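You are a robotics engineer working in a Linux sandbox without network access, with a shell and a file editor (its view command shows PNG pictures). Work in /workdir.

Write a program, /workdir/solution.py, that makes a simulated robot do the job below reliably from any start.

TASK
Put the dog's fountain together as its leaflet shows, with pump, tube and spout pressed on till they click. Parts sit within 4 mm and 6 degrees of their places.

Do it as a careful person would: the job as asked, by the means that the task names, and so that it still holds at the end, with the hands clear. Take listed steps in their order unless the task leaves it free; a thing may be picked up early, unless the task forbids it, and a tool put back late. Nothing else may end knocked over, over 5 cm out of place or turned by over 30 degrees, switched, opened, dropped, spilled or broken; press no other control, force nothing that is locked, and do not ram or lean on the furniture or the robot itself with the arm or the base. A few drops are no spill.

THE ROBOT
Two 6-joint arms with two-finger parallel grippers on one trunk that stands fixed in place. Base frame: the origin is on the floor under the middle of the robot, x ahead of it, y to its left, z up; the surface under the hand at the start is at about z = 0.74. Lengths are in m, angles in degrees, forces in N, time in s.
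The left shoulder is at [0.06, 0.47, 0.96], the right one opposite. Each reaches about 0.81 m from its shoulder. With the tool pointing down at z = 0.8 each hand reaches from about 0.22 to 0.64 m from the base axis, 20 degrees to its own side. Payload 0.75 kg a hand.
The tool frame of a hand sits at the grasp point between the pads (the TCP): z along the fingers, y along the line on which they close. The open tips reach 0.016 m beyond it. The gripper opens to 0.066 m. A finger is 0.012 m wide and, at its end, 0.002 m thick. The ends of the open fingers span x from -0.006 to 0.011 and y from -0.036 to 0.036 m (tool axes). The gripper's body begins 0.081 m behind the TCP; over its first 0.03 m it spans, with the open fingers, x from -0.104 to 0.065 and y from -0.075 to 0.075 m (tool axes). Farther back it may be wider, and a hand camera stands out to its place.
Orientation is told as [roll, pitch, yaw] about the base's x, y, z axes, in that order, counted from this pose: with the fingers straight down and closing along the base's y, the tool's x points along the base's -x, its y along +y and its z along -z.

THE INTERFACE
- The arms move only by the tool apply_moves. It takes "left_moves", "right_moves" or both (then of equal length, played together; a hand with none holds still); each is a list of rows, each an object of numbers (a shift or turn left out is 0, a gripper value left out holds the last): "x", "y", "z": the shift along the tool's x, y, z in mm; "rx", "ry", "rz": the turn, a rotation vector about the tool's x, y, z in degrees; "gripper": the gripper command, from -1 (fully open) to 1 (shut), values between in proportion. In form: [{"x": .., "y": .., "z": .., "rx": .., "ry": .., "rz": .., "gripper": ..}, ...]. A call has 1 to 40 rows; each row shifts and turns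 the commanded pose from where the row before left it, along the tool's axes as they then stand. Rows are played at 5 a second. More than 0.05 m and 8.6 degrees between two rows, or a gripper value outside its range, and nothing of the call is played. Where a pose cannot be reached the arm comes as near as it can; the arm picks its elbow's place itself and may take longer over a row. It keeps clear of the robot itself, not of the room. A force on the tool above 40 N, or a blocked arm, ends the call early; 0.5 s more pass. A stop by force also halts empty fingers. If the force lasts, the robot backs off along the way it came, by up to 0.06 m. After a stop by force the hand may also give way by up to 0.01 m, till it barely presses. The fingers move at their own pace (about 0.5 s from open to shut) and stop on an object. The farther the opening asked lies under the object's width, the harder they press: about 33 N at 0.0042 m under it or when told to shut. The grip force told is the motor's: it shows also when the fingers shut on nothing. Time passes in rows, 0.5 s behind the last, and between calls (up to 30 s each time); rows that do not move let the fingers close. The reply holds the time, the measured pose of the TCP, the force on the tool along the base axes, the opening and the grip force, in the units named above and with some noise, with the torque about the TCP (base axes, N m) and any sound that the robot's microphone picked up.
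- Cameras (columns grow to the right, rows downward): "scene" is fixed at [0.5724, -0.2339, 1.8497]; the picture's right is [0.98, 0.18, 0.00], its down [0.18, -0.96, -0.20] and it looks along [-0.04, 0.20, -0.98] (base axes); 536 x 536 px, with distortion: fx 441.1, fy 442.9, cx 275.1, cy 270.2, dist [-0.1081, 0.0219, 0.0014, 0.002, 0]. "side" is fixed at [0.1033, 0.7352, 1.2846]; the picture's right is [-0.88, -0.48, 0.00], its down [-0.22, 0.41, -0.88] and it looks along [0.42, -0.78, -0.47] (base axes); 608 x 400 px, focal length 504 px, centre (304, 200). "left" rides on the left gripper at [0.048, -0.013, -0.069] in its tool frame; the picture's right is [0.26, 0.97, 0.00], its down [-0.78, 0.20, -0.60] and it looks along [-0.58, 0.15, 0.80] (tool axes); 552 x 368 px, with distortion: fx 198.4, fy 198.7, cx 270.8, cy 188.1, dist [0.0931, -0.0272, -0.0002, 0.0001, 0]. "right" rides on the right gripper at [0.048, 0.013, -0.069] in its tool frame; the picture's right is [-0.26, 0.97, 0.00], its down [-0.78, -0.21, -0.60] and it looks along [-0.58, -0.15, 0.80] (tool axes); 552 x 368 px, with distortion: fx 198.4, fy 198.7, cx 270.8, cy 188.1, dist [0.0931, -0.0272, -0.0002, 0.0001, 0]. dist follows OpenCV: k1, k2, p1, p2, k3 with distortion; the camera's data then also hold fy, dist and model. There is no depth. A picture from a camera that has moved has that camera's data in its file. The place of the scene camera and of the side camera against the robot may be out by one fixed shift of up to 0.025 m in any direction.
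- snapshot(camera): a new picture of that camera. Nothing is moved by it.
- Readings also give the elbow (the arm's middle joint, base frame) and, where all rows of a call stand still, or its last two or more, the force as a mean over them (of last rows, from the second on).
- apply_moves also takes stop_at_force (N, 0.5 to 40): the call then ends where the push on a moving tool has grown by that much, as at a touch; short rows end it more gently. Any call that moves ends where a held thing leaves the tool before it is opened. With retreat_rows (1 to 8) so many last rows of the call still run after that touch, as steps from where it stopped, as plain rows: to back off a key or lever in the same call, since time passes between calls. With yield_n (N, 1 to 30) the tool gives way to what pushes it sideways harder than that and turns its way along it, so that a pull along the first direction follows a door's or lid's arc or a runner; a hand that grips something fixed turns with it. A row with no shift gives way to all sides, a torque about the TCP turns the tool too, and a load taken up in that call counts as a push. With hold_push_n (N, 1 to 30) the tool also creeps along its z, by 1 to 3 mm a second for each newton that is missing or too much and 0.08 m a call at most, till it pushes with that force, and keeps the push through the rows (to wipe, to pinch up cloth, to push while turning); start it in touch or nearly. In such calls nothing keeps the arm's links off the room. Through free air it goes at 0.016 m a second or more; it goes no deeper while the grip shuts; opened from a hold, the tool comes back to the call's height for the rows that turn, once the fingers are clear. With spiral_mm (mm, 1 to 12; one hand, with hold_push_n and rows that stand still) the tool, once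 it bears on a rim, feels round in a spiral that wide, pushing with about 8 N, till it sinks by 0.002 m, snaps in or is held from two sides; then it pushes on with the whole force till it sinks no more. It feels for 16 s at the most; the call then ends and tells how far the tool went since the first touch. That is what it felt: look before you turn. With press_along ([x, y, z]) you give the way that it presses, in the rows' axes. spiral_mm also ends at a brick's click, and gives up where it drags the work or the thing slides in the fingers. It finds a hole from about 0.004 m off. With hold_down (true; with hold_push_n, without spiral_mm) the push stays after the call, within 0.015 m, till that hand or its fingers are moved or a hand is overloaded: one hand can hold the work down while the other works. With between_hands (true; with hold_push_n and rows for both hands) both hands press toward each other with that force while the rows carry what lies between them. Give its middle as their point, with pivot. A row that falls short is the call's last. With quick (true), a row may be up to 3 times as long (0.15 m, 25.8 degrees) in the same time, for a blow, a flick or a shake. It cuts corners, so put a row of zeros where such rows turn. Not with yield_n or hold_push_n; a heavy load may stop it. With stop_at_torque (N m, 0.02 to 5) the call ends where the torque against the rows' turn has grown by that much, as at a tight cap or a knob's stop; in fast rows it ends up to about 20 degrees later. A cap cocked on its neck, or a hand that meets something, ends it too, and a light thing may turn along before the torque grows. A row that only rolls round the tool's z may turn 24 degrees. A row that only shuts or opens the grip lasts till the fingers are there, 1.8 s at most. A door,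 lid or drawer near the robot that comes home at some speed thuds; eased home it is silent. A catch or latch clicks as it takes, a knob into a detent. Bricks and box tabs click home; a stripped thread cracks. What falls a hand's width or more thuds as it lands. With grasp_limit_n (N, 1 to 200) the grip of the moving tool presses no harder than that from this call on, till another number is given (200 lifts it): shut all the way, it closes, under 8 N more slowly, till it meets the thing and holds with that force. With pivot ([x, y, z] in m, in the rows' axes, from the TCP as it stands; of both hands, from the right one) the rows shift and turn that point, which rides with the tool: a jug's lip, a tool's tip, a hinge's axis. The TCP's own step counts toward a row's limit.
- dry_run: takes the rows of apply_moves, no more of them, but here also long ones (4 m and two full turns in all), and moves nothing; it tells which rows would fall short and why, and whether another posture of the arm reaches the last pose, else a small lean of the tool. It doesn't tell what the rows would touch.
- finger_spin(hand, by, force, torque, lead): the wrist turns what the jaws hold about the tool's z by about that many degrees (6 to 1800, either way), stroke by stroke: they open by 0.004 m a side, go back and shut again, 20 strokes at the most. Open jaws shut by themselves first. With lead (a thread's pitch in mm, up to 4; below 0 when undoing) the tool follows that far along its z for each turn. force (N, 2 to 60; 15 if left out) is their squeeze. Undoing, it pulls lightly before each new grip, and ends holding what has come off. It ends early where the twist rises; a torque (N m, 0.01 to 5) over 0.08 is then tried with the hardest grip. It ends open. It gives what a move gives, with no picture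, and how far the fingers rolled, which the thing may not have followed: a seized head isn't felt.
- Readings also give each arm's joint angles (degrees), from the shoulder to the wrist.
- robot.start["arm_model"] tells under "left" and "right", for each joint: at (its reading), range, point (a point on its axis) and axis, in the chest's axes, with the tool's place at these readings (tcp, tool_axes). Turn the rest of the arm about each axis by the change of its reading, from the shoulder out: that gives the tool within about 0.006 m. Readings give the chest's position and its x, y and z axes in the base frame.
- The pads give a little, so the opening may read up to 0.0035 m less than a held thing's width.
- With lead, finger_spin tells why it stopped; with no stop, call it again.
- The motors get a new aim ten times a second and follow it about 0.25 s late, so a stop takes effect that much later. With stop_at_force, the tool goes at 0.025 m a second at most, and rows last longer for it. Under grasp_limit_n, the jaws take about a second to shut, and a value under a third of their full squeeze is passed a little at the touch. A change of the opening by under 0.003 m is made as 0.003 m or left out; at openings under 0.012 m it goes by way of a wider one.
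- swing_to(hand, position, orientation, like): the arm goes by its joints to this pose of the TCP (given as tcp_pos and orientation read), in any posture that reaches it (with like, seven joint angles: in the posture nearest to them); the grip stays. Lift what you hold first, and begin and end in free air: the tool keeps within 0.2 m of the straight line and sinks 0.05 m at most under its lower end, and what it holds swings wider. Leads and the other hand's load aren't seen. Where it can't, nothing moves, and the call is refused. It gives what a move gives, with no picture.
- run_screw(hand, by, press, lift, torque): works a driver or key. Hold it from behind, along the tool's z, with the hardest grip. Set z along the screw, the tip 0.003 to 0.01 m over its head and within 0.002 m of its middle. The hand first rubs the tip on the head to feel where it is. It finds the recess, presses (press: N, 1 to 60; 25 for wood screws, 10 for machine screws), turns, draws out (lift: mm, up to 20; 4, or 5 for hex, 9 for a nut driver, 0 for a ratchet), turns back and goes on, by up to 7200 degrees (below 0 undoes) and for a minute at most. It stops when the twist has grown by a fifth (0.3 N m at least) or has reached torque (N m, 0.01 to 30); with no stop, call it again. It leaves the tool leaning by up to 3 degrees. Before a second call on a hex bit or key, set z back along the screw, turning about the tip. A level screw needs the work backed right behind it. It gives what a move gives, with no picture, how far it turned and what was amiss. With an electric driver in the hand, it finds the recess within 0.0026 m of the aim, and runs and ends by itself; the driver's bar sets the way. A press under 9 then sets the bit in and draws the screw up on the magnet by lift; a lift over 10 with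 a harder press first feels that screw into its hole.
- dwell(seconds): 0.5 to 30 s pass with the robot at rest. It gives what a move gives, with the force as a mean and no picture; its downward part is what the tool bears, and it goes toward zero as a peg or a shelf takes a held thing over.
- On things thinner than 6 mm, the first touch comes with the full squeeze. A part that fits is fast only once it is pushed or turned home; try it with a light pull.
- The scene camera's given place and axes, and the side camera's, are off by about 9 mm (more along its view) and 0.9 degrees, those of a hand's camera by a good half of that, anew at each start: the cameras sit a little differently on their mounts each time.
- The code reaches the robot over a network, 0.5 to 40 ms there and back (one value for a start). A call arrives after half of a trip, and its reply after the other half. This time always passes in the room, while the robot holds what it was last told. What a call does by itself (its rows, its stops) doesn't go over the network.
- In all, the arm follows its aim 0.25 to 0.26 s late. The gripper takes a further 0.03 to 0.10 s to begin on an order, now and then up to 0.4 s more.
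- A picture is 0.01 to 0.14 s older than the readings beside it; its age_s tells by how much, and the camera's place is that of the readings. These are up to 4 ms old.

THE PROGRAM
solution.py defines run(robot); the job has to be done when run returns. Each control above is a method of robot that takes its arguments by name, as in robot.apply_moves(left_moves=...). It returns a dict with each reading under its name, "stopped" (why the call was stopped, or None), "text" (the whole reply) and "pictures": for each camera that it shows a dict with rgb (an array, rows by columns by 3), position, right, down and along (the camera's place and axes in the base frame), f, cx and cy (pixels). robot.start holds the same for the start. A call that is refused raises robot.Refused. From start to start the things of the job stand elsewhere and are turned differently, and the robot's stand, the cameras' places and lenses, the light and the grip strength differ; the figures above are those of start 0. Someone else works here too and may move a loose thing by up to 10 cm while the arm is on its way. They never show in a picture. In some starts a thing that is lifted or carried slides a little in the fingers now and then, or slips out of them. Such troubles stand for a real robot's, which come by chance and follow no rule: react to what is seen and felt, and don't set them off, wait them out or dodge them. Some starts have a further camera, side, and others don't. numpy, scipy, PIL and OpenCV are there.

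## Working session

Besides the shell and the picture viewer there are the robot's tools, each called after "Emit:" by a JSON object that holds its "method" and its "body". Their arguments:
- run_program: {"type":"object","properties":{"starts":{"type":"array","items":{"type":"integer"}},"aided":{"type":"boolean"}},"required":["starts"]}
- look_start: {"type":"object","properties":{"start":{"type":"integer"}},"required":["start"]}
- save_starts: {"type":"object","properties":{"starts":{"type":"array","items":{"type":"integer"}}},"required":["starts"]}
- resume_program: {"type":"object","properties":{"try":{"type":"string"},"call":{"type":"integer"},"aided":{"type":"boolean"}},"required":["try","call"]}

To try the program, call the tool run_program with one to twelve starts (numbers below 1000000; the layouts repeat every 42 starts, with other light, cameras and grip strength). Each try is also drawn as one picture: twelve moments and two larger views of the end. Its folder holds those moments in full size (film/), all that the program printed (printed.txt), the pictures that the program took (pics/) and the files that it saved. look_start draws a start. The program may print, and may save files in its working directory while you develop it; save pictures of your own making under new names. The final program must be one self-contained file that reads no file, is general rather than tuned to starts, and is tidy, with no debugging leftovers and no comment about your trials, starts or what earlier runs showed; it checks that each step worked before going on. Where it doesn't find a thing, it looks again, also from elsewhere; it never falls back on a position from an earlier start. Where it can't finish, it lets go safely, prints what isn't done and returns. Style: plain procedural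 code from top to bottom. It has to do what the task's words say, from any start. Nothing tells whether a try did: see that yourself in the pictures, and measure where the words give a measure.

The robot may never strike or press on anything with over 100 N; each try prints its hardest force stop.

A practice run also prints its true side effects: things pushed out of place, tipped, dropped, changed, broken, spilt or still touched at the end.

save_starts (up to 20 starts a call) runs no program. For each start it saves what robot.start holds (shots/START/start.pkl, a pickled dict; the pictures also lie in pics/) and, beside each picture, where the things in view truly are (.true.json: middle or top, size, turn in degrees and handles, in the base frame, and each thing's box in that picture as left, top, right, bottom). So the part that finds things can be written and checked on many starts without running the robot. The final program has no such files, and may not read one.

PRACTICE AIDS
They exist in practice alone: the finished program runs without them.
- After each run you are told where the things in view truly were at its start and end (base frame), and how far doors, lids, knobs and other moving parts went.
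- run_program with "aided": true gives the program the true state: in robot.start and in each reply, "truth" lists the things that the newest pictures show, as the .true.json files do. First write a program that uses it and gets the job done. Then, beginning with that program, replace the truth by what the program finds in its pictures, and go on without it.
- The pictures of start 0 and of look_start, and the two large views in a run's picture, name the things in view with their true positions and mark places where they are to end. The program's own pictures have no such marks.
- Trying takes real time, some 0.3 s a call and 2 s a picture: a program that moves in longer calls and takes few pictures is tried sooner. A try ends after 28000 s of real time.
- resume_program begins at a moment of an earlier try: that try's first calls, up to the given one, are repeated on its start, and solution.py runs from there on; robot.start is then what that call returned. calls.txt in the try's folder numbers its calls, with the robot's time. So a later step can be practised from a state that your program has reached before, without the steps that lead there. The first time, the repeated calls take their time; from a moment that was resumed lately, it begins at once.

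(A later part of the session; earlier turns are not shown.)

```bash
cd /workdir; sed -n 561,1080p solution.py
```

```text
                    count = int(np.linalg.norm(last - first) / (3.5 * MM)) + 1
                    line = first + (last - first) * (np.arange(count)[:, None] + 0.5) / count
                    samples.append(edge_samples(line, unit(last - first), slopes[i, 0] * outward + slopes[i, 1] * up, tone))
    samples = np.concatenate(samples)
    return samples[~blocked(kind, samples[:, 0], eye, -0.6 * MM)]


# Cross sections of a finger in mm: z, x from and to, y from and to (counted from the face of its tip).
FINGER = np.array([(16, -3.3, 7.8, 0, 2), (-13, -11, 11, 1.9, 17), (-38, -18, 21, 3.5, 27.5), (-50, -22, 27, 4, 28),
                   (-62, -23, 26, 4.5, 27), (-76, -23, 22, 5, 26)]) * MM


def finger_corners(width):
    """By finger, cross section and corner, in the tool's frame."""
    z, x0, x1, y0, y1 = FINGER.T
    corners = np.array([[x0, y0, z], [x1, y0, z], [x1, y1, z], [x0, y1, z]]).transpose(2, 0, 1) + [0, width / 2, 0]
    return np.array([corners, corners * [1, -1, 1]])


def finger_edges(width):
    """Samples of the fingers' outline as their own camera sees it."""
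    samples = []
    for corners, sign in zip(finger_corners(width), (1, -1)):
        for first, last, side, count in ((corners[0, 2], corners[1, 2], (1, sign, 0), 14), (corners[0, 0], corners[0, 1], (0, -sign, 0), 8),
                                         (corners[0, 0], corners[2, 0], (0, -sign, 0), 14)):
            line = first + (last - first) * np.linspace(0.1, 0.9, count)[:, None]
            samples.append(edge_samples(line, unit(last - first), np.array(side, float), DARK))
    return np.concatenate(samples)


# ---------------------------------------------------------------- fitting shapes to pictures

SCATTER = np.random.default_rng(0).normal(size=(4000, 6)).clip(-3, 3) * 1.2


def project(view, points):
    """Pixels of points in the camera's frame."""
    k1, k2, p1, p2, k3 = view.distortion
    depth = np.maximum(points[..., 2], 1e-3)
    x, y = points[..., 0] / depth, points[..., 1] / depth
    r2 = np.minimum(x * x + y * y, 3.0)
    scale = 1 + r2 * (k1 + r2 * (k2 + r2 * k3))
    return np.stack([x * scale + 2 * p1 * x * y + p2 * (r2 + 2 * x * x),
                     y * scale + 2 * p2 * x * y + p1 * (r2 + 2 * y * y)], axis=-1) * view.focal + view.centre


def pixel_indices(view, pixels):
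    rows, columns = view.covered.shape
    return (np.clip(pixels[..., 1] + 0.5, 0, rows - 1).astype(int), np.clip(pixels[..., 0] + 0.5, 0, columns - 1).astype(int))


def given_pose(shot):
    """Where the robot takes a picture's camera to be."""
    return pose_of(shot["position"], squared(np.array([shot["right"], shot["down"], shot["along"]]).T))


def view_from(camera, shot):
    """A picture made ready for fitting: how dark, how blue and how red it is at each pixel."""
    rgb = cv2.GaussianBlur(shot["rgb"].astype(np.float32), (0, 0), 0.6)
    grey = rgb.mean(2)
    level = cv2.GaussianBlur(grey, (0, 0), 3) + 70
    tones = np.dstack([-grey, (rgb[..., 2] - rgb[..., :2].mean(2)) * 1.3, (rgb[..., 0] - rgb[..., 1]) * 0.7])
    tones[..., 1:] *= (level / (grey + 70))[..., None]
    view = SimpleNamespace(camera=camera, rgb=rgb, tones=tones, level=level, given=given_pose(shot),
                           focal=np.array([shot["f"], shot.get("fy", shot["f"])]),
                           centre=np.array([shot["cx"], shot["cy"]]), distortion=shot.get("dist", np.zeros(5)),
                           grain=np.median(np.abs(tones[:, 2:] - tones[:, :-2]), axis=(0, 1)),
                           white=np.percentile(rgb[::3, ::3], 92, axis=(0, 1)), slopes={}, q=None)
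    if camera in HANDS:
        view.q, view.width = world.arms[camera].q.copy(), world.arms[camera].width
    cover(view, 3)
    return view


def cover(view, margin):
    """Mark the picture's border and the pixels that the hand's own fingers take up."""
    covered = np.zeros(view.level.shape, np.uint8)
    if view.camera in HANDS and margin:
        for corners in apply(inverse(mount(view.camera)), finger_corners(view.width)):
            for first, last in zip(corners[:-2], corners[1:]):
                pixels = project(view, np.linspace(first, last, 4).reshape(-1, 3)).clip(-3000, 3000)
                cv2.fillConvexPoly(covered, cv2.convexHull(np.round(pixels).astype(np.int32)), 1)
        covered = cv2.dilate(covered, np.ones((2 * margin + 1, 2 * margin + 1), np.uint8))
    view.covered = np.pad(covered[3:-3, 3:-3], 3, constant_values=1) > 0


def trace(view, edges, pose):
    """Pixels and normals of edge samples, and how far each moves along its normal for a step of the pose."""
    points = apply(pose, edges[:, 0])
    pixels = project(view, points)
    rates = (project(view, points[:, None] + 1e-5 * pose[:3, :3].T) - pixels[:, None]) / 1e-5
    along, side = np.einsum("nki,nij->knj", edges[:, 1:3], rates)
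    normals = unit(along[:, ::-1] * [1, -1])
    normals *= np.where(np.sum(normals * side, axis=1) < 0, -1, 1)[:, None]
    shifts = np.einsum("nij,nj->ni", rates, normals)
    return pixels, normals, np.hstack([shifts, np.cross(edges[:, 0], shifts)])


def strength(changes, tones):
    """How much a change of the tones across an edge looks as it should."""
    return np.where(tones.any(-1), -np.sum(changes * tones, axis=-1), np.linalg.norm(changes, axis=-1))


def nearest_edges(view, pixels, normals, tones, reach):
    """Offset along each normal to the best edge within reach, and how clear that edge is (0 to 1)."""
    offsets = np.arange(-reach - 1.5, reach + 1.6, 0.5)
    lines = pixels[:, None] + offsets[:, None] * normals[:, None]
    sideways = 1.3 * normals[:, None, ::-1] * [1, -1]
    values = sum(cv2.remap(view.tones, (lines + side * sideways).astype(np.float32), None, cv2.INTER_LINEAR,
                           borderMode=cv2.BORDER_REPLICATE) for side in (-1, 0, 1)) / 3
    power, offsets = strength(values[:, 4:] - values[:, :-4], tones[:, None]), offsets[2:-2]
    peaks = np.zeros(power.shape, bool)
    peaks[:, 1:-1] = (power[:, 1:-1] >= power[:, 2:]) & (power[:, 1:-1] > power[:, :-2])
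    best = np.clip(np.argmax(peaks * power * np.exp(-(offsets / reach) ** 2), axis=1), 1, len(offsets) - 2)
    each = np.arange(len(best))
    before, top, after = power[each, best - 1], power[each, best], power[each, best + 1]
    offset = offsets[best] + 0.25 * np.clip((before - after) / np.minimum(before - 2 * top + after, -1e-6), -1, 1)
    faint = 1.5 * strength(-view.grain * np.where(tones.any(1)[:, None], tones, 1), tones)
    faint = faint + 0.015 * view.level[pixel_indices(view, pixels)]
    free = ~view.covered[pixel_indices(view, pixels + offset[:, None] * normals)]
    return offset, peaks[each, best] * free * np.clip(top / faint - 0.8, 0, 1)


def search(view, edges, pose, spread, keep):
    """Try many steps of a pose, scattered by their covariance. Returns the best few and their coarseness in pixels."""
    edges = edges[::len(edges) // 130 + 1]
    _, normals, rates = trace(view, edges, pose)
    wander = np.sqrt(np.mean(np.sum(rates @ spread * rates, axis=1)))
    blur = 1 if wander < 9 else 2 if wander < 18 else 4
    if blur not in view.slopes:
        smooth = cv2.GaussianBlur(view.tones, (0, 0), blur)
        view.slopes[blur] = np.stack(np.gradient(smooth, axis=(1, 0)), axis=-1) * (blur / view.level * ~view.covered)[..., None, None]
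    steps = SCATTER[:int(np.clip(60 * (wander / blur) ** 2, 60, len(SCATTER)))] @ np.linalg.cholesky(spread).T
    steps[0] = 0
    points = edges[:, 0] + steps[:, None, :3] + np.cross(steps[:, None, 3:], edges[:, 0])
    slopes = view.slopes[blur][pixel_indices(view, project(view, apply(pose, points)))]
    across = strength(np.einsum("cntk,nk->cnt", slopes, normals), edges[:, 3])
    along = np.abs(strength(np.einsum("cntk,nk->cnt", slopes, normals[:, ::-1] * [1, -1]), edges[:, 3]))
    scores = np.mean((np.maximum(across, 0) - 0.5 * along) / (np.abs(across) + along + 0.025), axis=1)
    found = []
    for _ in range(keep):
        best = np.argmax(scores)
        found.append((scores[best], pose @ pose_from(steps[best])))
        scores[np.mean(np.abs((steps - steps[best]) @ rates.T), axis=1) < 1.5 * blur] = -1
    return [item for item in found if item[0] > max(0, 0.6 * found[0][0])], blur


def refine(view, edges, pose, guess, spread, blur):
    """Draw a pose onto the edges in the picture. Returns it with the share and the number of the samples that match,
    that share at the dark edges, their extent in pixels, and the information that the edges hold about it."""
    prior = np.linalg.inv(spread)
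    leeway = max(1, 0.7 * MM * view.focal[0] / np.linalg.norm(pose[:3, 3]))   # what the shape's own errors make in pixels
    for reach in [reach * leeway for reach in (10, 7, 5, 3.5, 2.5, 2, 2) if reach <= 2 + 2 * blur]:
        pixels, normals, rates = trace(view, edges, pose)
        offsets, clear = nearest_edges(view, pixels, normals, edges[:, 3], reach)
        drift, step = step_from(inverse(guess) @ pose), np.zeros(6)
        for scale in (0.6, 0.4, 0.3, 0.3):
            weights = clear / (1 + ((offsets - rates @ step) / (scale * reach)) ** 2) ** 2
            weights /= leeway ** 2
            information = rates.T * weights @ rates
            step = np.linalg.solve(information + prior, rates.T @ (weights * offsets) - prior @ drift)
        pose = pose @ pose_from(step)
    hits = clear * np.exp(-((offsets - rates @ step) / leeway) ** 2)
    shown = np.sum(~view.covered[pixel_indices(view, pixels)])
    return SimpleNamespace(pose=pose, share=hits.sum() / (shown + 4), matched=hits.sum(), information=information,
                           dark_share=np.average(np.r_[hits, 0], weights=np.r_[edges[:, 3, 0], 0.1]),
                           extent=4 * len(np.unique(pixels[hits > 0.5] // 4, axis=0)))


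def match(view, edges_at, guesses, spread):
    """The best fit near any of the guessed poses in the camera's frame, or None if too little would show."""
    starts, fits = [], []
    for guess in guesses:
        edges = edges_at(guess)
        if np.sum(~view.covered[pixel_indices(view, project(view, apply(guess, edges[:, 0])))]) >= 12:
            found, blur = search(view, edges, guess, spread, 3)
            starts += [(score, pose, guess, edges, blur) for score, pose in found]
            if len(guesses) == 1:
                starts.append((np.inf, guess, guess, edges, min(blur, 2)))
    for _, pose, guess, edges, blur in sorted(starts, key=lambda start: -start[0])[:3 + (len(guesses) == 1)]:
        fit = refine(view, edges, pose, guess, 4 * spread, blur)
        if gap_between(fit.pose, guess)[0] > 4 * MM and len(edges := edges_at(fit.pose)) >= 12:
            fit = refine(view, edges, fit.pose, guess, 4 * spread, 1)
        fits.append(fit)
    return max(fits, key=lambda fit: fit.share * fit.matched ** 0.3, default=None)


# ---------------------------------------------------------------- what is where
#
# A stay is a thing at rest in one place: in the room, on the basin or in a hand. A sighting is its pose
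# in one picture. All sightings together give the stays' poses and the errors of arms and cameras.

BOARD_TOP = 0.750
ARM_DOUBT = np.r_[np.array([1.2, 0.6, 0.6, 3, 3, 3]) * DEG,   # joints
                  np.array([7, 7, 3]) * MM,                   # shoulder's place
                  [4.5 * MM] * 3, [0.4 * DEG] * 3]            # camera on its mount
SCENE_DOUBT = np.r_[[18 * MM] * 3, [1.0 * DEG] * 3]
FIRST_DOUBT = np.r_[ARM_DOUBT, ARM_DOUBT, SCENE_DOUBT]
CAMERA_COLUMNS = {"left": np.arange(15), "right": np.arange(15, 30), "scene": np.arange(30, 36)}


def doubt(across, height, tilt, yaw):
    """Standard deviations of a pose, from mm and degrees."""
    return np.array([across * MM, across * MM, height * MM, tilt * DEG, tilt * DEG, yaw * DEG])


def mount(hand):
    """The hand's camera in the tool's frame."""
    return world.arms[hand].mount @ pose_from(world.arms[hand].error[9:])


def camera_pose(view):
    if view.camera in HANDS:
        return tool_pose(view.camera, view.q) @ mount(view.camera)
    return view.given @ pose_from(world.scene_error)


def kind_of(name):
    return name.split()[-1]


def spread_of(kind, pose, deviation):
    """The covariance of a loose thing's pose, from deviations along its own axes, or level ones if it is askew."""
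    frame = adjoint(inverse(pose) @ pose_of(middle_of(kind, pose))) if is_askew(pose) else np.eye(6)
    return frame * deviation ** 2 @ frame.T


def new_stay(name, pose, deviation, base=None):
    """From now on the thing is taken to be here; the pose is given in the frame of its base.

    In a hand the deviations are those of the point between the fingertips: across the jaws, along them and upward."""
    spread = spread_of(kind_of(name), pose, deviation)
    if base in HANDS:
        up = unit(tool_pose(base)[2, :3] * [1, 0, 1])
        frame = adjoint(inverse(pose) @ pose_of(PINCH, np.array([np.cross([0, 1, 0], up), [0, 1, 0], up]).T))
        spread = frame * deviation ** 2 @ frame.T
    stay = SimpleNamespace(name=name, kind=kind_of(name), pose=pose, guess=pose, base=base, seen=False,
                           weight=np.linalg.inv(spread), columns=len(world.spread) + np.arange(6))
    world.stays.append(stay)
    world.parts[name] = stay
    world.spread = block_diag(world.spread, spread)
    return stay


def place_of(name):
    stay = world.parts[name]
    if stay.base is None:
        return stay.pose
    return (tool_pose(stay.base) if stay.base in HANDS else place_of(stay.base)) @ stay.pose


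def corners_of(name):
    return apply(place_of(name), SHAPES[kind_of(name)].hull)


def predict(view, stay, carrier):
    """A stay's pose in a camera's frame, and its rates of change with the unknowns in the given columns."""
    hand, columns = view.camera, [CAMERA_COLUMNS[view.camera]]
    if hand in HANDS and (stay is None or stay.base == hand):
        pose = inverse(mount(hand)) @ (np.eye(4) if stay is None else stay.pose)
        rates = [np.zeros((6, 9)), -adjoint(inverse(pose))]
    else:
        place = stay.pose if carrier is None else carrier.pose @ stay.pose
        pose, rates = inverse(camera_pose(view)) @ place, []
        if hand in HANDS:
            moves = np.hstack([jacobian(hand, view.q, np.zeros(3)), np.eye(6, 3)])
            rates.append(-adjoint(inverse(place)) @ moves)
        rates.append(-adjoint(inverse(pose)))
    if stay is not None:
        rates.append(np.eye(6))
        columns.append(stay.columns)
    if carrier is not None:
        rates.append(adjoint(inverse(stay.pose)))
        columns.append(carrier.columns)
    return pose, np.hstack(rates), np.concatenate(columns)


def carrier_of(stay):
    return world.parts.get(stay.base)


def record(view, stay, fit):
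    """Keep a sighting, trusted no further than the shapes and the arm's model deserve."""
    size = SHAPES[stay.kind].half.min() if stay else 0.03
    ray = inverse(fit.pose)[:3, 3]
    noise = np.diag(np.r_[[0.3 * MM if view.camera in HANDS else 1.5 * MM] * 3, [0.1 * DEG + 0.3 * MM / size] * 3] ** 2)
    noise[:3, :3] += np.outer(ray, ray) * ((0.3 * MM + 0.2 * np.linalg.norm(ray) / view.focal[0]) / size) ** 2
    information = np.linalg.solve(np.eye(6) + fit.information @ noise, fit.information)
    world.sightings.append(SimpleNamespace(view=SimpleNamespace(camera=view.camera, q=view.q, given=view.given), stay=stay,
                                           carrier=stay and carrier_of(stay), pose=fit.pose, information=information))


def solve(rounds=3):
    """Least squares over all sightings; one that disagrees with the rest counts for less."""
    for _ in range(rounds):
        errors = [world.arms[hand].error for hand in HANDS] + [world.scene_error]
        normal = block_diag(np.diag(FIRST_DOUBT ** -2), *[stay.weight for stay in world.stays])
        pull = -normal @ np.concatenate(errors + [step_from(inverse(stay.guess) @ stay.pose) for stay in world.stays])
        for sighting in world.sightings:
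            pose, rates, columns = predict(sighting.view, sighting.stay, sighting.carrier)
            miss = step_from(inverse(pose) @ sighting.pose)
            fresh = not hasattr(sighting, "trust")
            sighting.trust = 1 if fresh else 1 / (1 + miss @ sighting.information @ miss / 20)
            weighted = sighting.trust * rates.T @ sighting.information
            normal[np.ix_(columns, columns)] += weighted @ rates
            pull[columns] += weighted @ miss
        step = np.linalg.solve(normal, pull)
        for error, columns in zip(errors, CAMERA_COLUMNS.values()):
            error += step[columns]
        for stay in world.stays:
            stay.pose = stay.pose @ pose_from(step[stay.columns])
    world.spread = np.linalg.inv(normal)


def shown_edges(view, name, pose):
    """The edges of a thing at this pose in the camera's frame that no other thing hides."""
    eye = inverse(pose)[:3, 3]
    edges = edges_of(kind_of(name), eye)
    if name == "ring" and name in world.parts and (stay := world.parts[name]).base in HANDS:
        # Nipped by the jaws, the ring is an oval.
        across = stay.pose[1, :3]
        edges[:, 0] -= np.outer(edges[:, 0] @ across, across) * max(0, 1 - world.arms[stay.base].width / 0.0568)
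    edges = edges[apply(pose, edges[:, 0])[:, 2] > 0.015]
    for other, stay in world.parts.items():
        if other not in (name, "board", "peg"):
            frame = inverse(place_of(other)) @ (place_of(name) if {name, other} <= {"basin", *world.done} else camera_pose(view) @ pose)
            edges = edges[~blocked(stay.kind, apply(frame, edges[:, 0]), apply(frame, eye), 0.5 * MM)]
    return edges


def sight(view, name, slack=doubt(0.7, 0.7, 0.4, 0.4)):
    """Look for a thing near where it should be; returns the fit if it is there."""
    stay = world.parts[name]
    guess, rates, columns = predict(view, stay, carrier_of(stay))
    spread = rates @ world.spread[np.ix_(columns, columns)] @ rates.T
    if SHAPES[stay.kind].round:
        spread[5] = spread[:, 5] = 0
    fit = match(view, lambda pose: shown_edges(view, name, pose), [guess], spread + np.diag(slack ** 2))
    if fit:
        miss = step_from(inverse(guess) @ fit.pose)
        spread += np.diag(doubt(0.7, 1, 1, 0.5) ** 2)
        fit.surprise = miss @ np.linalg.solve(np.eye(6) + fit.information @ spread, fit.information) @ miss
    return fit if fit and fit.share > 0.45 else None


def sight_fingers(view):
    """The fingers show where the camera sits on the hand."""
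    guess, rates, columns = predict(view, None, None)
    spread = rates @ world.spread[np.ix_(columns, columns)] @ rates.T + np.diag(doubt(0.3, 0.3, 0.2, 0.2) ** 2)
    cover(view, 0)
    fit = match(view, lambda pose: finger_edges(view.width), [guess], spread)
    if fit and fit.share > 0.5:
        record(view, None, fit)
        solve()
    view.slopes.clear()
    cover(view, 3)


def start_knowledge(start):
    world.arms = {hand: SimpleNamespace(error=np.zeros(15), trim=np.zeros((2, 6)), forward=np.ones(6, bool), adrift=True)
                  for hand in HANDS}
    world.scene_error, world.overview, world.clicks, world.done = np.zeros(6), None, 0, []
    world.spins = cycle((0, 110, -110, 55, -55))
    world.parts, world.stays, world.sightings = {}, [], []
    world.refuted, world.shunned, world.losses, world.fumbles = [], [], [], []
    world.spread = np.diag(FIRST_DOUBT ** 2)
    take_readings(start)
    for hand, arm in world.arms.items():
        arm.command, arm.mount = arm.q, inverse(tool_pose(hand)) @ given_pose(start["pictures"][hand])


# ---------------------------------------------------------------- finding things

PARTS = ("basin", "tray", "plate", "ring", "cap", "first filter", "second filter", "pump", "tube")
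GROUND = np.stack(np.meshgrid(np.arange(0.17, 0.72, 0.002), np.arange(-0.76, 0.66, 0.002), indexing="ij"), axis=-1)
# What stands out from above: its tone, its radius and its height.
SPOTS = {"basin": [(BLUE, 0.03, 0.07)], "tray": [(DARK, 0.009, 0.02)], "plate": [(DARK, 0.009, 0.02)],
         "filter": [(DARK, 0.026, 0.012)], "pump": [(DARK, 0.02, 0.02)], "ring": [(BLUE, 0.03, 0.015)],
         "cap": [(BLUE, 0.02, 0.018)], "tube": [(DARK, 0.005, 0.075), (BLUE, 0.01, 0.05)]}
# The least and the most brightness and blueness of each part, against the white in the picture.
COLOURS = {"basin": (0.15, 1.1, -0.03, 0.6), "tray": (0.4, 2, -0.2, 0.2), "plate": (0.3, 2, -0.2, 0.2),
           "filter": (0.05, 0.42, -0.15, 0.2), "pump": (0.1, 0.6, -0.15, 0.2), "ring": (0.15, 0.8, 0.2, 0.9),
           "cap": (0.3, 1.1, 0.25, 0.9), "tube": (0.38, 2, -0.22, 0.15), "lying tube": (0.38, 2, -0.1, 0.15),
           "board": (0, 9, -1, 1)}
# The tilts, in degrees, at which a round part may come to lie on a floor, or against something.
FALLEN = {"tube": (90,), "pump": (90, 145), "cap": (53, 90, 180), "ring": (90,), "filter": (90,)}
PROPPED = {"tube": (55,), "pump": (), "cap": (25, 70), "ring": (20, 50), "filter": (15, 50)}
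FLOORS = {"board": 0, "basin": 0.006, "tray": 0.0044, "plate": 0.01}


def lost_at(name):
    """The places where a part was lost, the latest first."""
    return [place for lost, place in world.losses if lost == name]


def top_view(view, height):
    """The tones as seen from straight above at this height, and where the picture has any."""
    points = apply(inverse(camera_pose(view)), np.dstack([GROUND, np.zeros(GROUND.shape[:2]) + height]))
    pixels = project(view, points)
    shown = ~view.covered[pixel_indices(view, pixels)] & (np.linalg.norm(points[..., :2], axis=-1) < 1.5 * points[..., 2])
    shown &= np.linalg.norm(points, axis=-1) < (0.38 if view.camera in HANDS else np.inf)
    return cv2.remap(view.tones, pixels.astype(np.float32), None, cv2.INTER_LINEAR, borderMode=cv2.BORDER_REPLICATE), shown


def floor_under(name, points):
    """The height on which this part would come to lie at each of the points."""
    if name in world.done or name == "basin":
        return np.full(points.shape[:-1], place_of(name)[2, 3] if name in world.done else BOARD_TOP)
    floor = np.full(points.shape[:-1], BOARD_TOP - 0.01 * SHAPES[kind_of(name)].round)
    for other, height in FLOORS.items():
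        if other != name and other in world.parts and world.parts[other].base not in HANDS:
            if other == "basin" and name in FLOORS:
                height = FITTINGS[name].seats[0][2, 3]
            inside = beyond_footprint(other, place_of(other), points) < 0
            floor[inside] = np.maximum(floor[inside], place_of(other)[2, 3] + height)
    return floor


def right_colour(view, kind, pose):
    where = pixel_indices(view, project(view, apply(pose, SHAPES[kind].flesh)))
    if view.covered[where].all():
        return True
    red, green, blue = np.median(view.rgb[where][~view.covered[where]], axis=0) / view.white
    darkest, brightest, least, most = COLOURS["lying tube" if kind == "tube" and is_askew(camera_pose(view) @ pose) else kind]
    return darkest < (red + green + blue) / 3 < brightest and least < (blue - red) / (blue + red + 1e-6) < most


def looks_right(view, kind, fit):
    """Whether a fit has the part's colour. End on, the cap's outline is alike at many tilts, so its hole has to match too."""
    end_on = kind == "cap" and view.camera in HANDS and abs(unit(fit.pose[:3, 3]) @ fit.pose[:3, 2]) > 0.45
    return right_colour(view, kind, fit.pose) and (not end_on or fit.dark_share > 0.4)


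def is_convincing(view, kind, fit):
    """Whether a fit is good enough for a first sight from near by. The shaded side of a lying tube matches poorly."""
    pose = camera_pose(view) @ fit.pose
    if not (is_askew(pose) and SHAPES[kind].round):
        return fit.share > 0.55 and looks_right(view, kind, fit)
    least = 0.5 if kind == "tube" and abs(pose[2, 2]) < 0.12 else 0.62
    return fit.share > least and fit.extent > 75 and looks_right(view, kind, fit)


def merit(fit):
    return fit.share * fit.matched ** 0.2 if fit else 0


def is_refuted(kind, pose):
    alike = np.cos((25 if SHAPES[kind].round else 2.5) * DEG)
    return any(kind == other and np.linalg.norm(middle_of(kind, pose) - middle_of(kind, wrong)) < 0.015
               and abs(pose[:3, 2] @ wrong[:3, 2]) > alike and pose[2, 2] * wrong[2, 2] > -0.5 for other, wrong in world.refuted)


def could_rest(name, pose):
    """Whether a part could stay at this pose: it stands, lies on a floor or leans against something."""
    if not is_askew(pose) or resting(kind_of(name), pose)[0] is not pose:
        return True
    points = apply(pose, np.linspace(*np.split(SHAPES[kind_of(name)].hull, 2), 7))
    return any(distance_to(stay.kind, apply(inverse(place_of(other)), points)).min() < 8 * MM
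               for other, stay in world.parts.items() if other not in (name, "board"))


def best_fit(view, name, groups, deviation):
    """The best likely fit, from one search near each group of guessed poses."""
    camera, kind = camera_pose(view), kind_of(name)
    fits = [match(view, lambda pose: shown_edges(view, name, pose), inverse(camera) @ np.array(group), spread_of(kind, group[0], deviation))
            for group in groups]
    least = 0 if view.camera not in HANDS else 55 if SHAPES[kind].round else 200
    fits = [fit for fit in fits if fit and fit.extent > least and looks_right(view, kind, fit)]
    return max((fit for fit in fits if could_rest(name, camera @ fit.pose) and not is_refuted(kind, camera @ fit.pose)),
               key=merit, default=None)


def resting(kind, pose):
    """What to expect of a loose part that is seen at this pose: its pose and the doubt about it."""
    middle = middle_of(kind, pose)
    floor = floor_under(kind, middle[None, :2])[0] if kind != "board" else BOARD_TOP
    level = 10 if SHAPES[kind].round else 0 if lost_at(kind) else 3
    if kind in ("board", "basin") or tilt_of(pose) < level * DEG and abs(floor - BOARD_TOP) < MM:
        return pose_of([pose[0, 3], pose[1, 3], BOARD_TOP], about_z(yaw_of(pose))), doubt(50, 0.3, 0.2, 20)
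    for tilt in FALLEN.get(kind, ()):
        rest = lying(kind, np.r_[middle[:2], floor], tilt * DEG, np.arctan2(pose[1, 2], pose[0, 2]))
        if abs(tilt_of(pose) - tilt * DEG) < 12 * DEG and abs(middle_of(kind, rest)[2] - middle[2]) < 0.01:
            return rest @ pose_of(0, about_z(yaw_of(inverse(rest) @ pose))), doubt(50, 1.5, 2.5, 20)
    return pose, doubt(50, 7, 12, 20)


def adopt(view, name, fit):
    """Take a fit for the thing's new place. A fitted part takes the basin along, turned as little as may be."""
    pose = camera_pose(view) @ fit.pose
    if name in ("basin", *world.done) and name in world.parts:
        flip = pose_of(0, about_z(np.pi * (gap_between(pose, place_of(name))[1] > np.pi / 2)))
        moved = pose @ flip @ inverse(place_of(name)) @ place_of("basin")
        new_stay("basin", resting("basin", moved)[0], doubt(6, 0.3, 0.2, 3))
    else:
        record(view, new_stay(name, *resting(kind_of(name), pose)), fit)
        solve()


def find_board(view):
    tones, shown = top_view(view, BOARD_TOP)
    bright = shown & (tones[..., 0] < 0.55 * np.percentile(tones[shown][:, 0], 20))
    yellow = np.clip(128 + 200 * tones[..., 1] / np.minimum(tones[..., 0], -1), 108, 255).astype(np.uint8)
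    limit = cv2.threshold(yellow[bright], 0, 255, cv2.THRESH_OTSU)[0]
    beige = cv2.morphologyEx((bright & (yellow > limit)).astype(np.uint8), cv2.MORPH_OPEN, np.ones((5, 5), np.uint8))
    cover_of_board = cv2.boxFilter(beige.astype(np.float32), -1, (430, 165), borderType=cv2.BORDER_CONSTANT)
    x, y = GROUND[np.unravel_index(np.argmax(cover_of_board), beige.shape)]
    groups = [[pose_of([x, y + shift, BOARD_TOP], about_z(yaw * DEG)) for yaw in (-4, 0, 4)] for shift in (-0.04, 0, 0.04)]
    fit = best_fit(view, "board", groups, doubt(15, 12, 0.1, 2))
    if fit and fit.share > 0.2:
        adopt(view, "board", fit)
        return fit


def rim_contrast(channel):
    """How much bluer it is just inside than just outside of the basin's outline, in the best of all turns."""
    patch = GROUND[:151, :151] - GROUND[75, 75]
    outlines = [beyond_footprint("basin", pose_of(0, about_z(yaw * DEG)), patch) for yaw in range(0, 180, 8)]
    return np.max([cv2.filter2D(channel, -1, -np.sign(outline) * (np.abs(outline) < 0.012)) for outline in outlines], axis=0)
```

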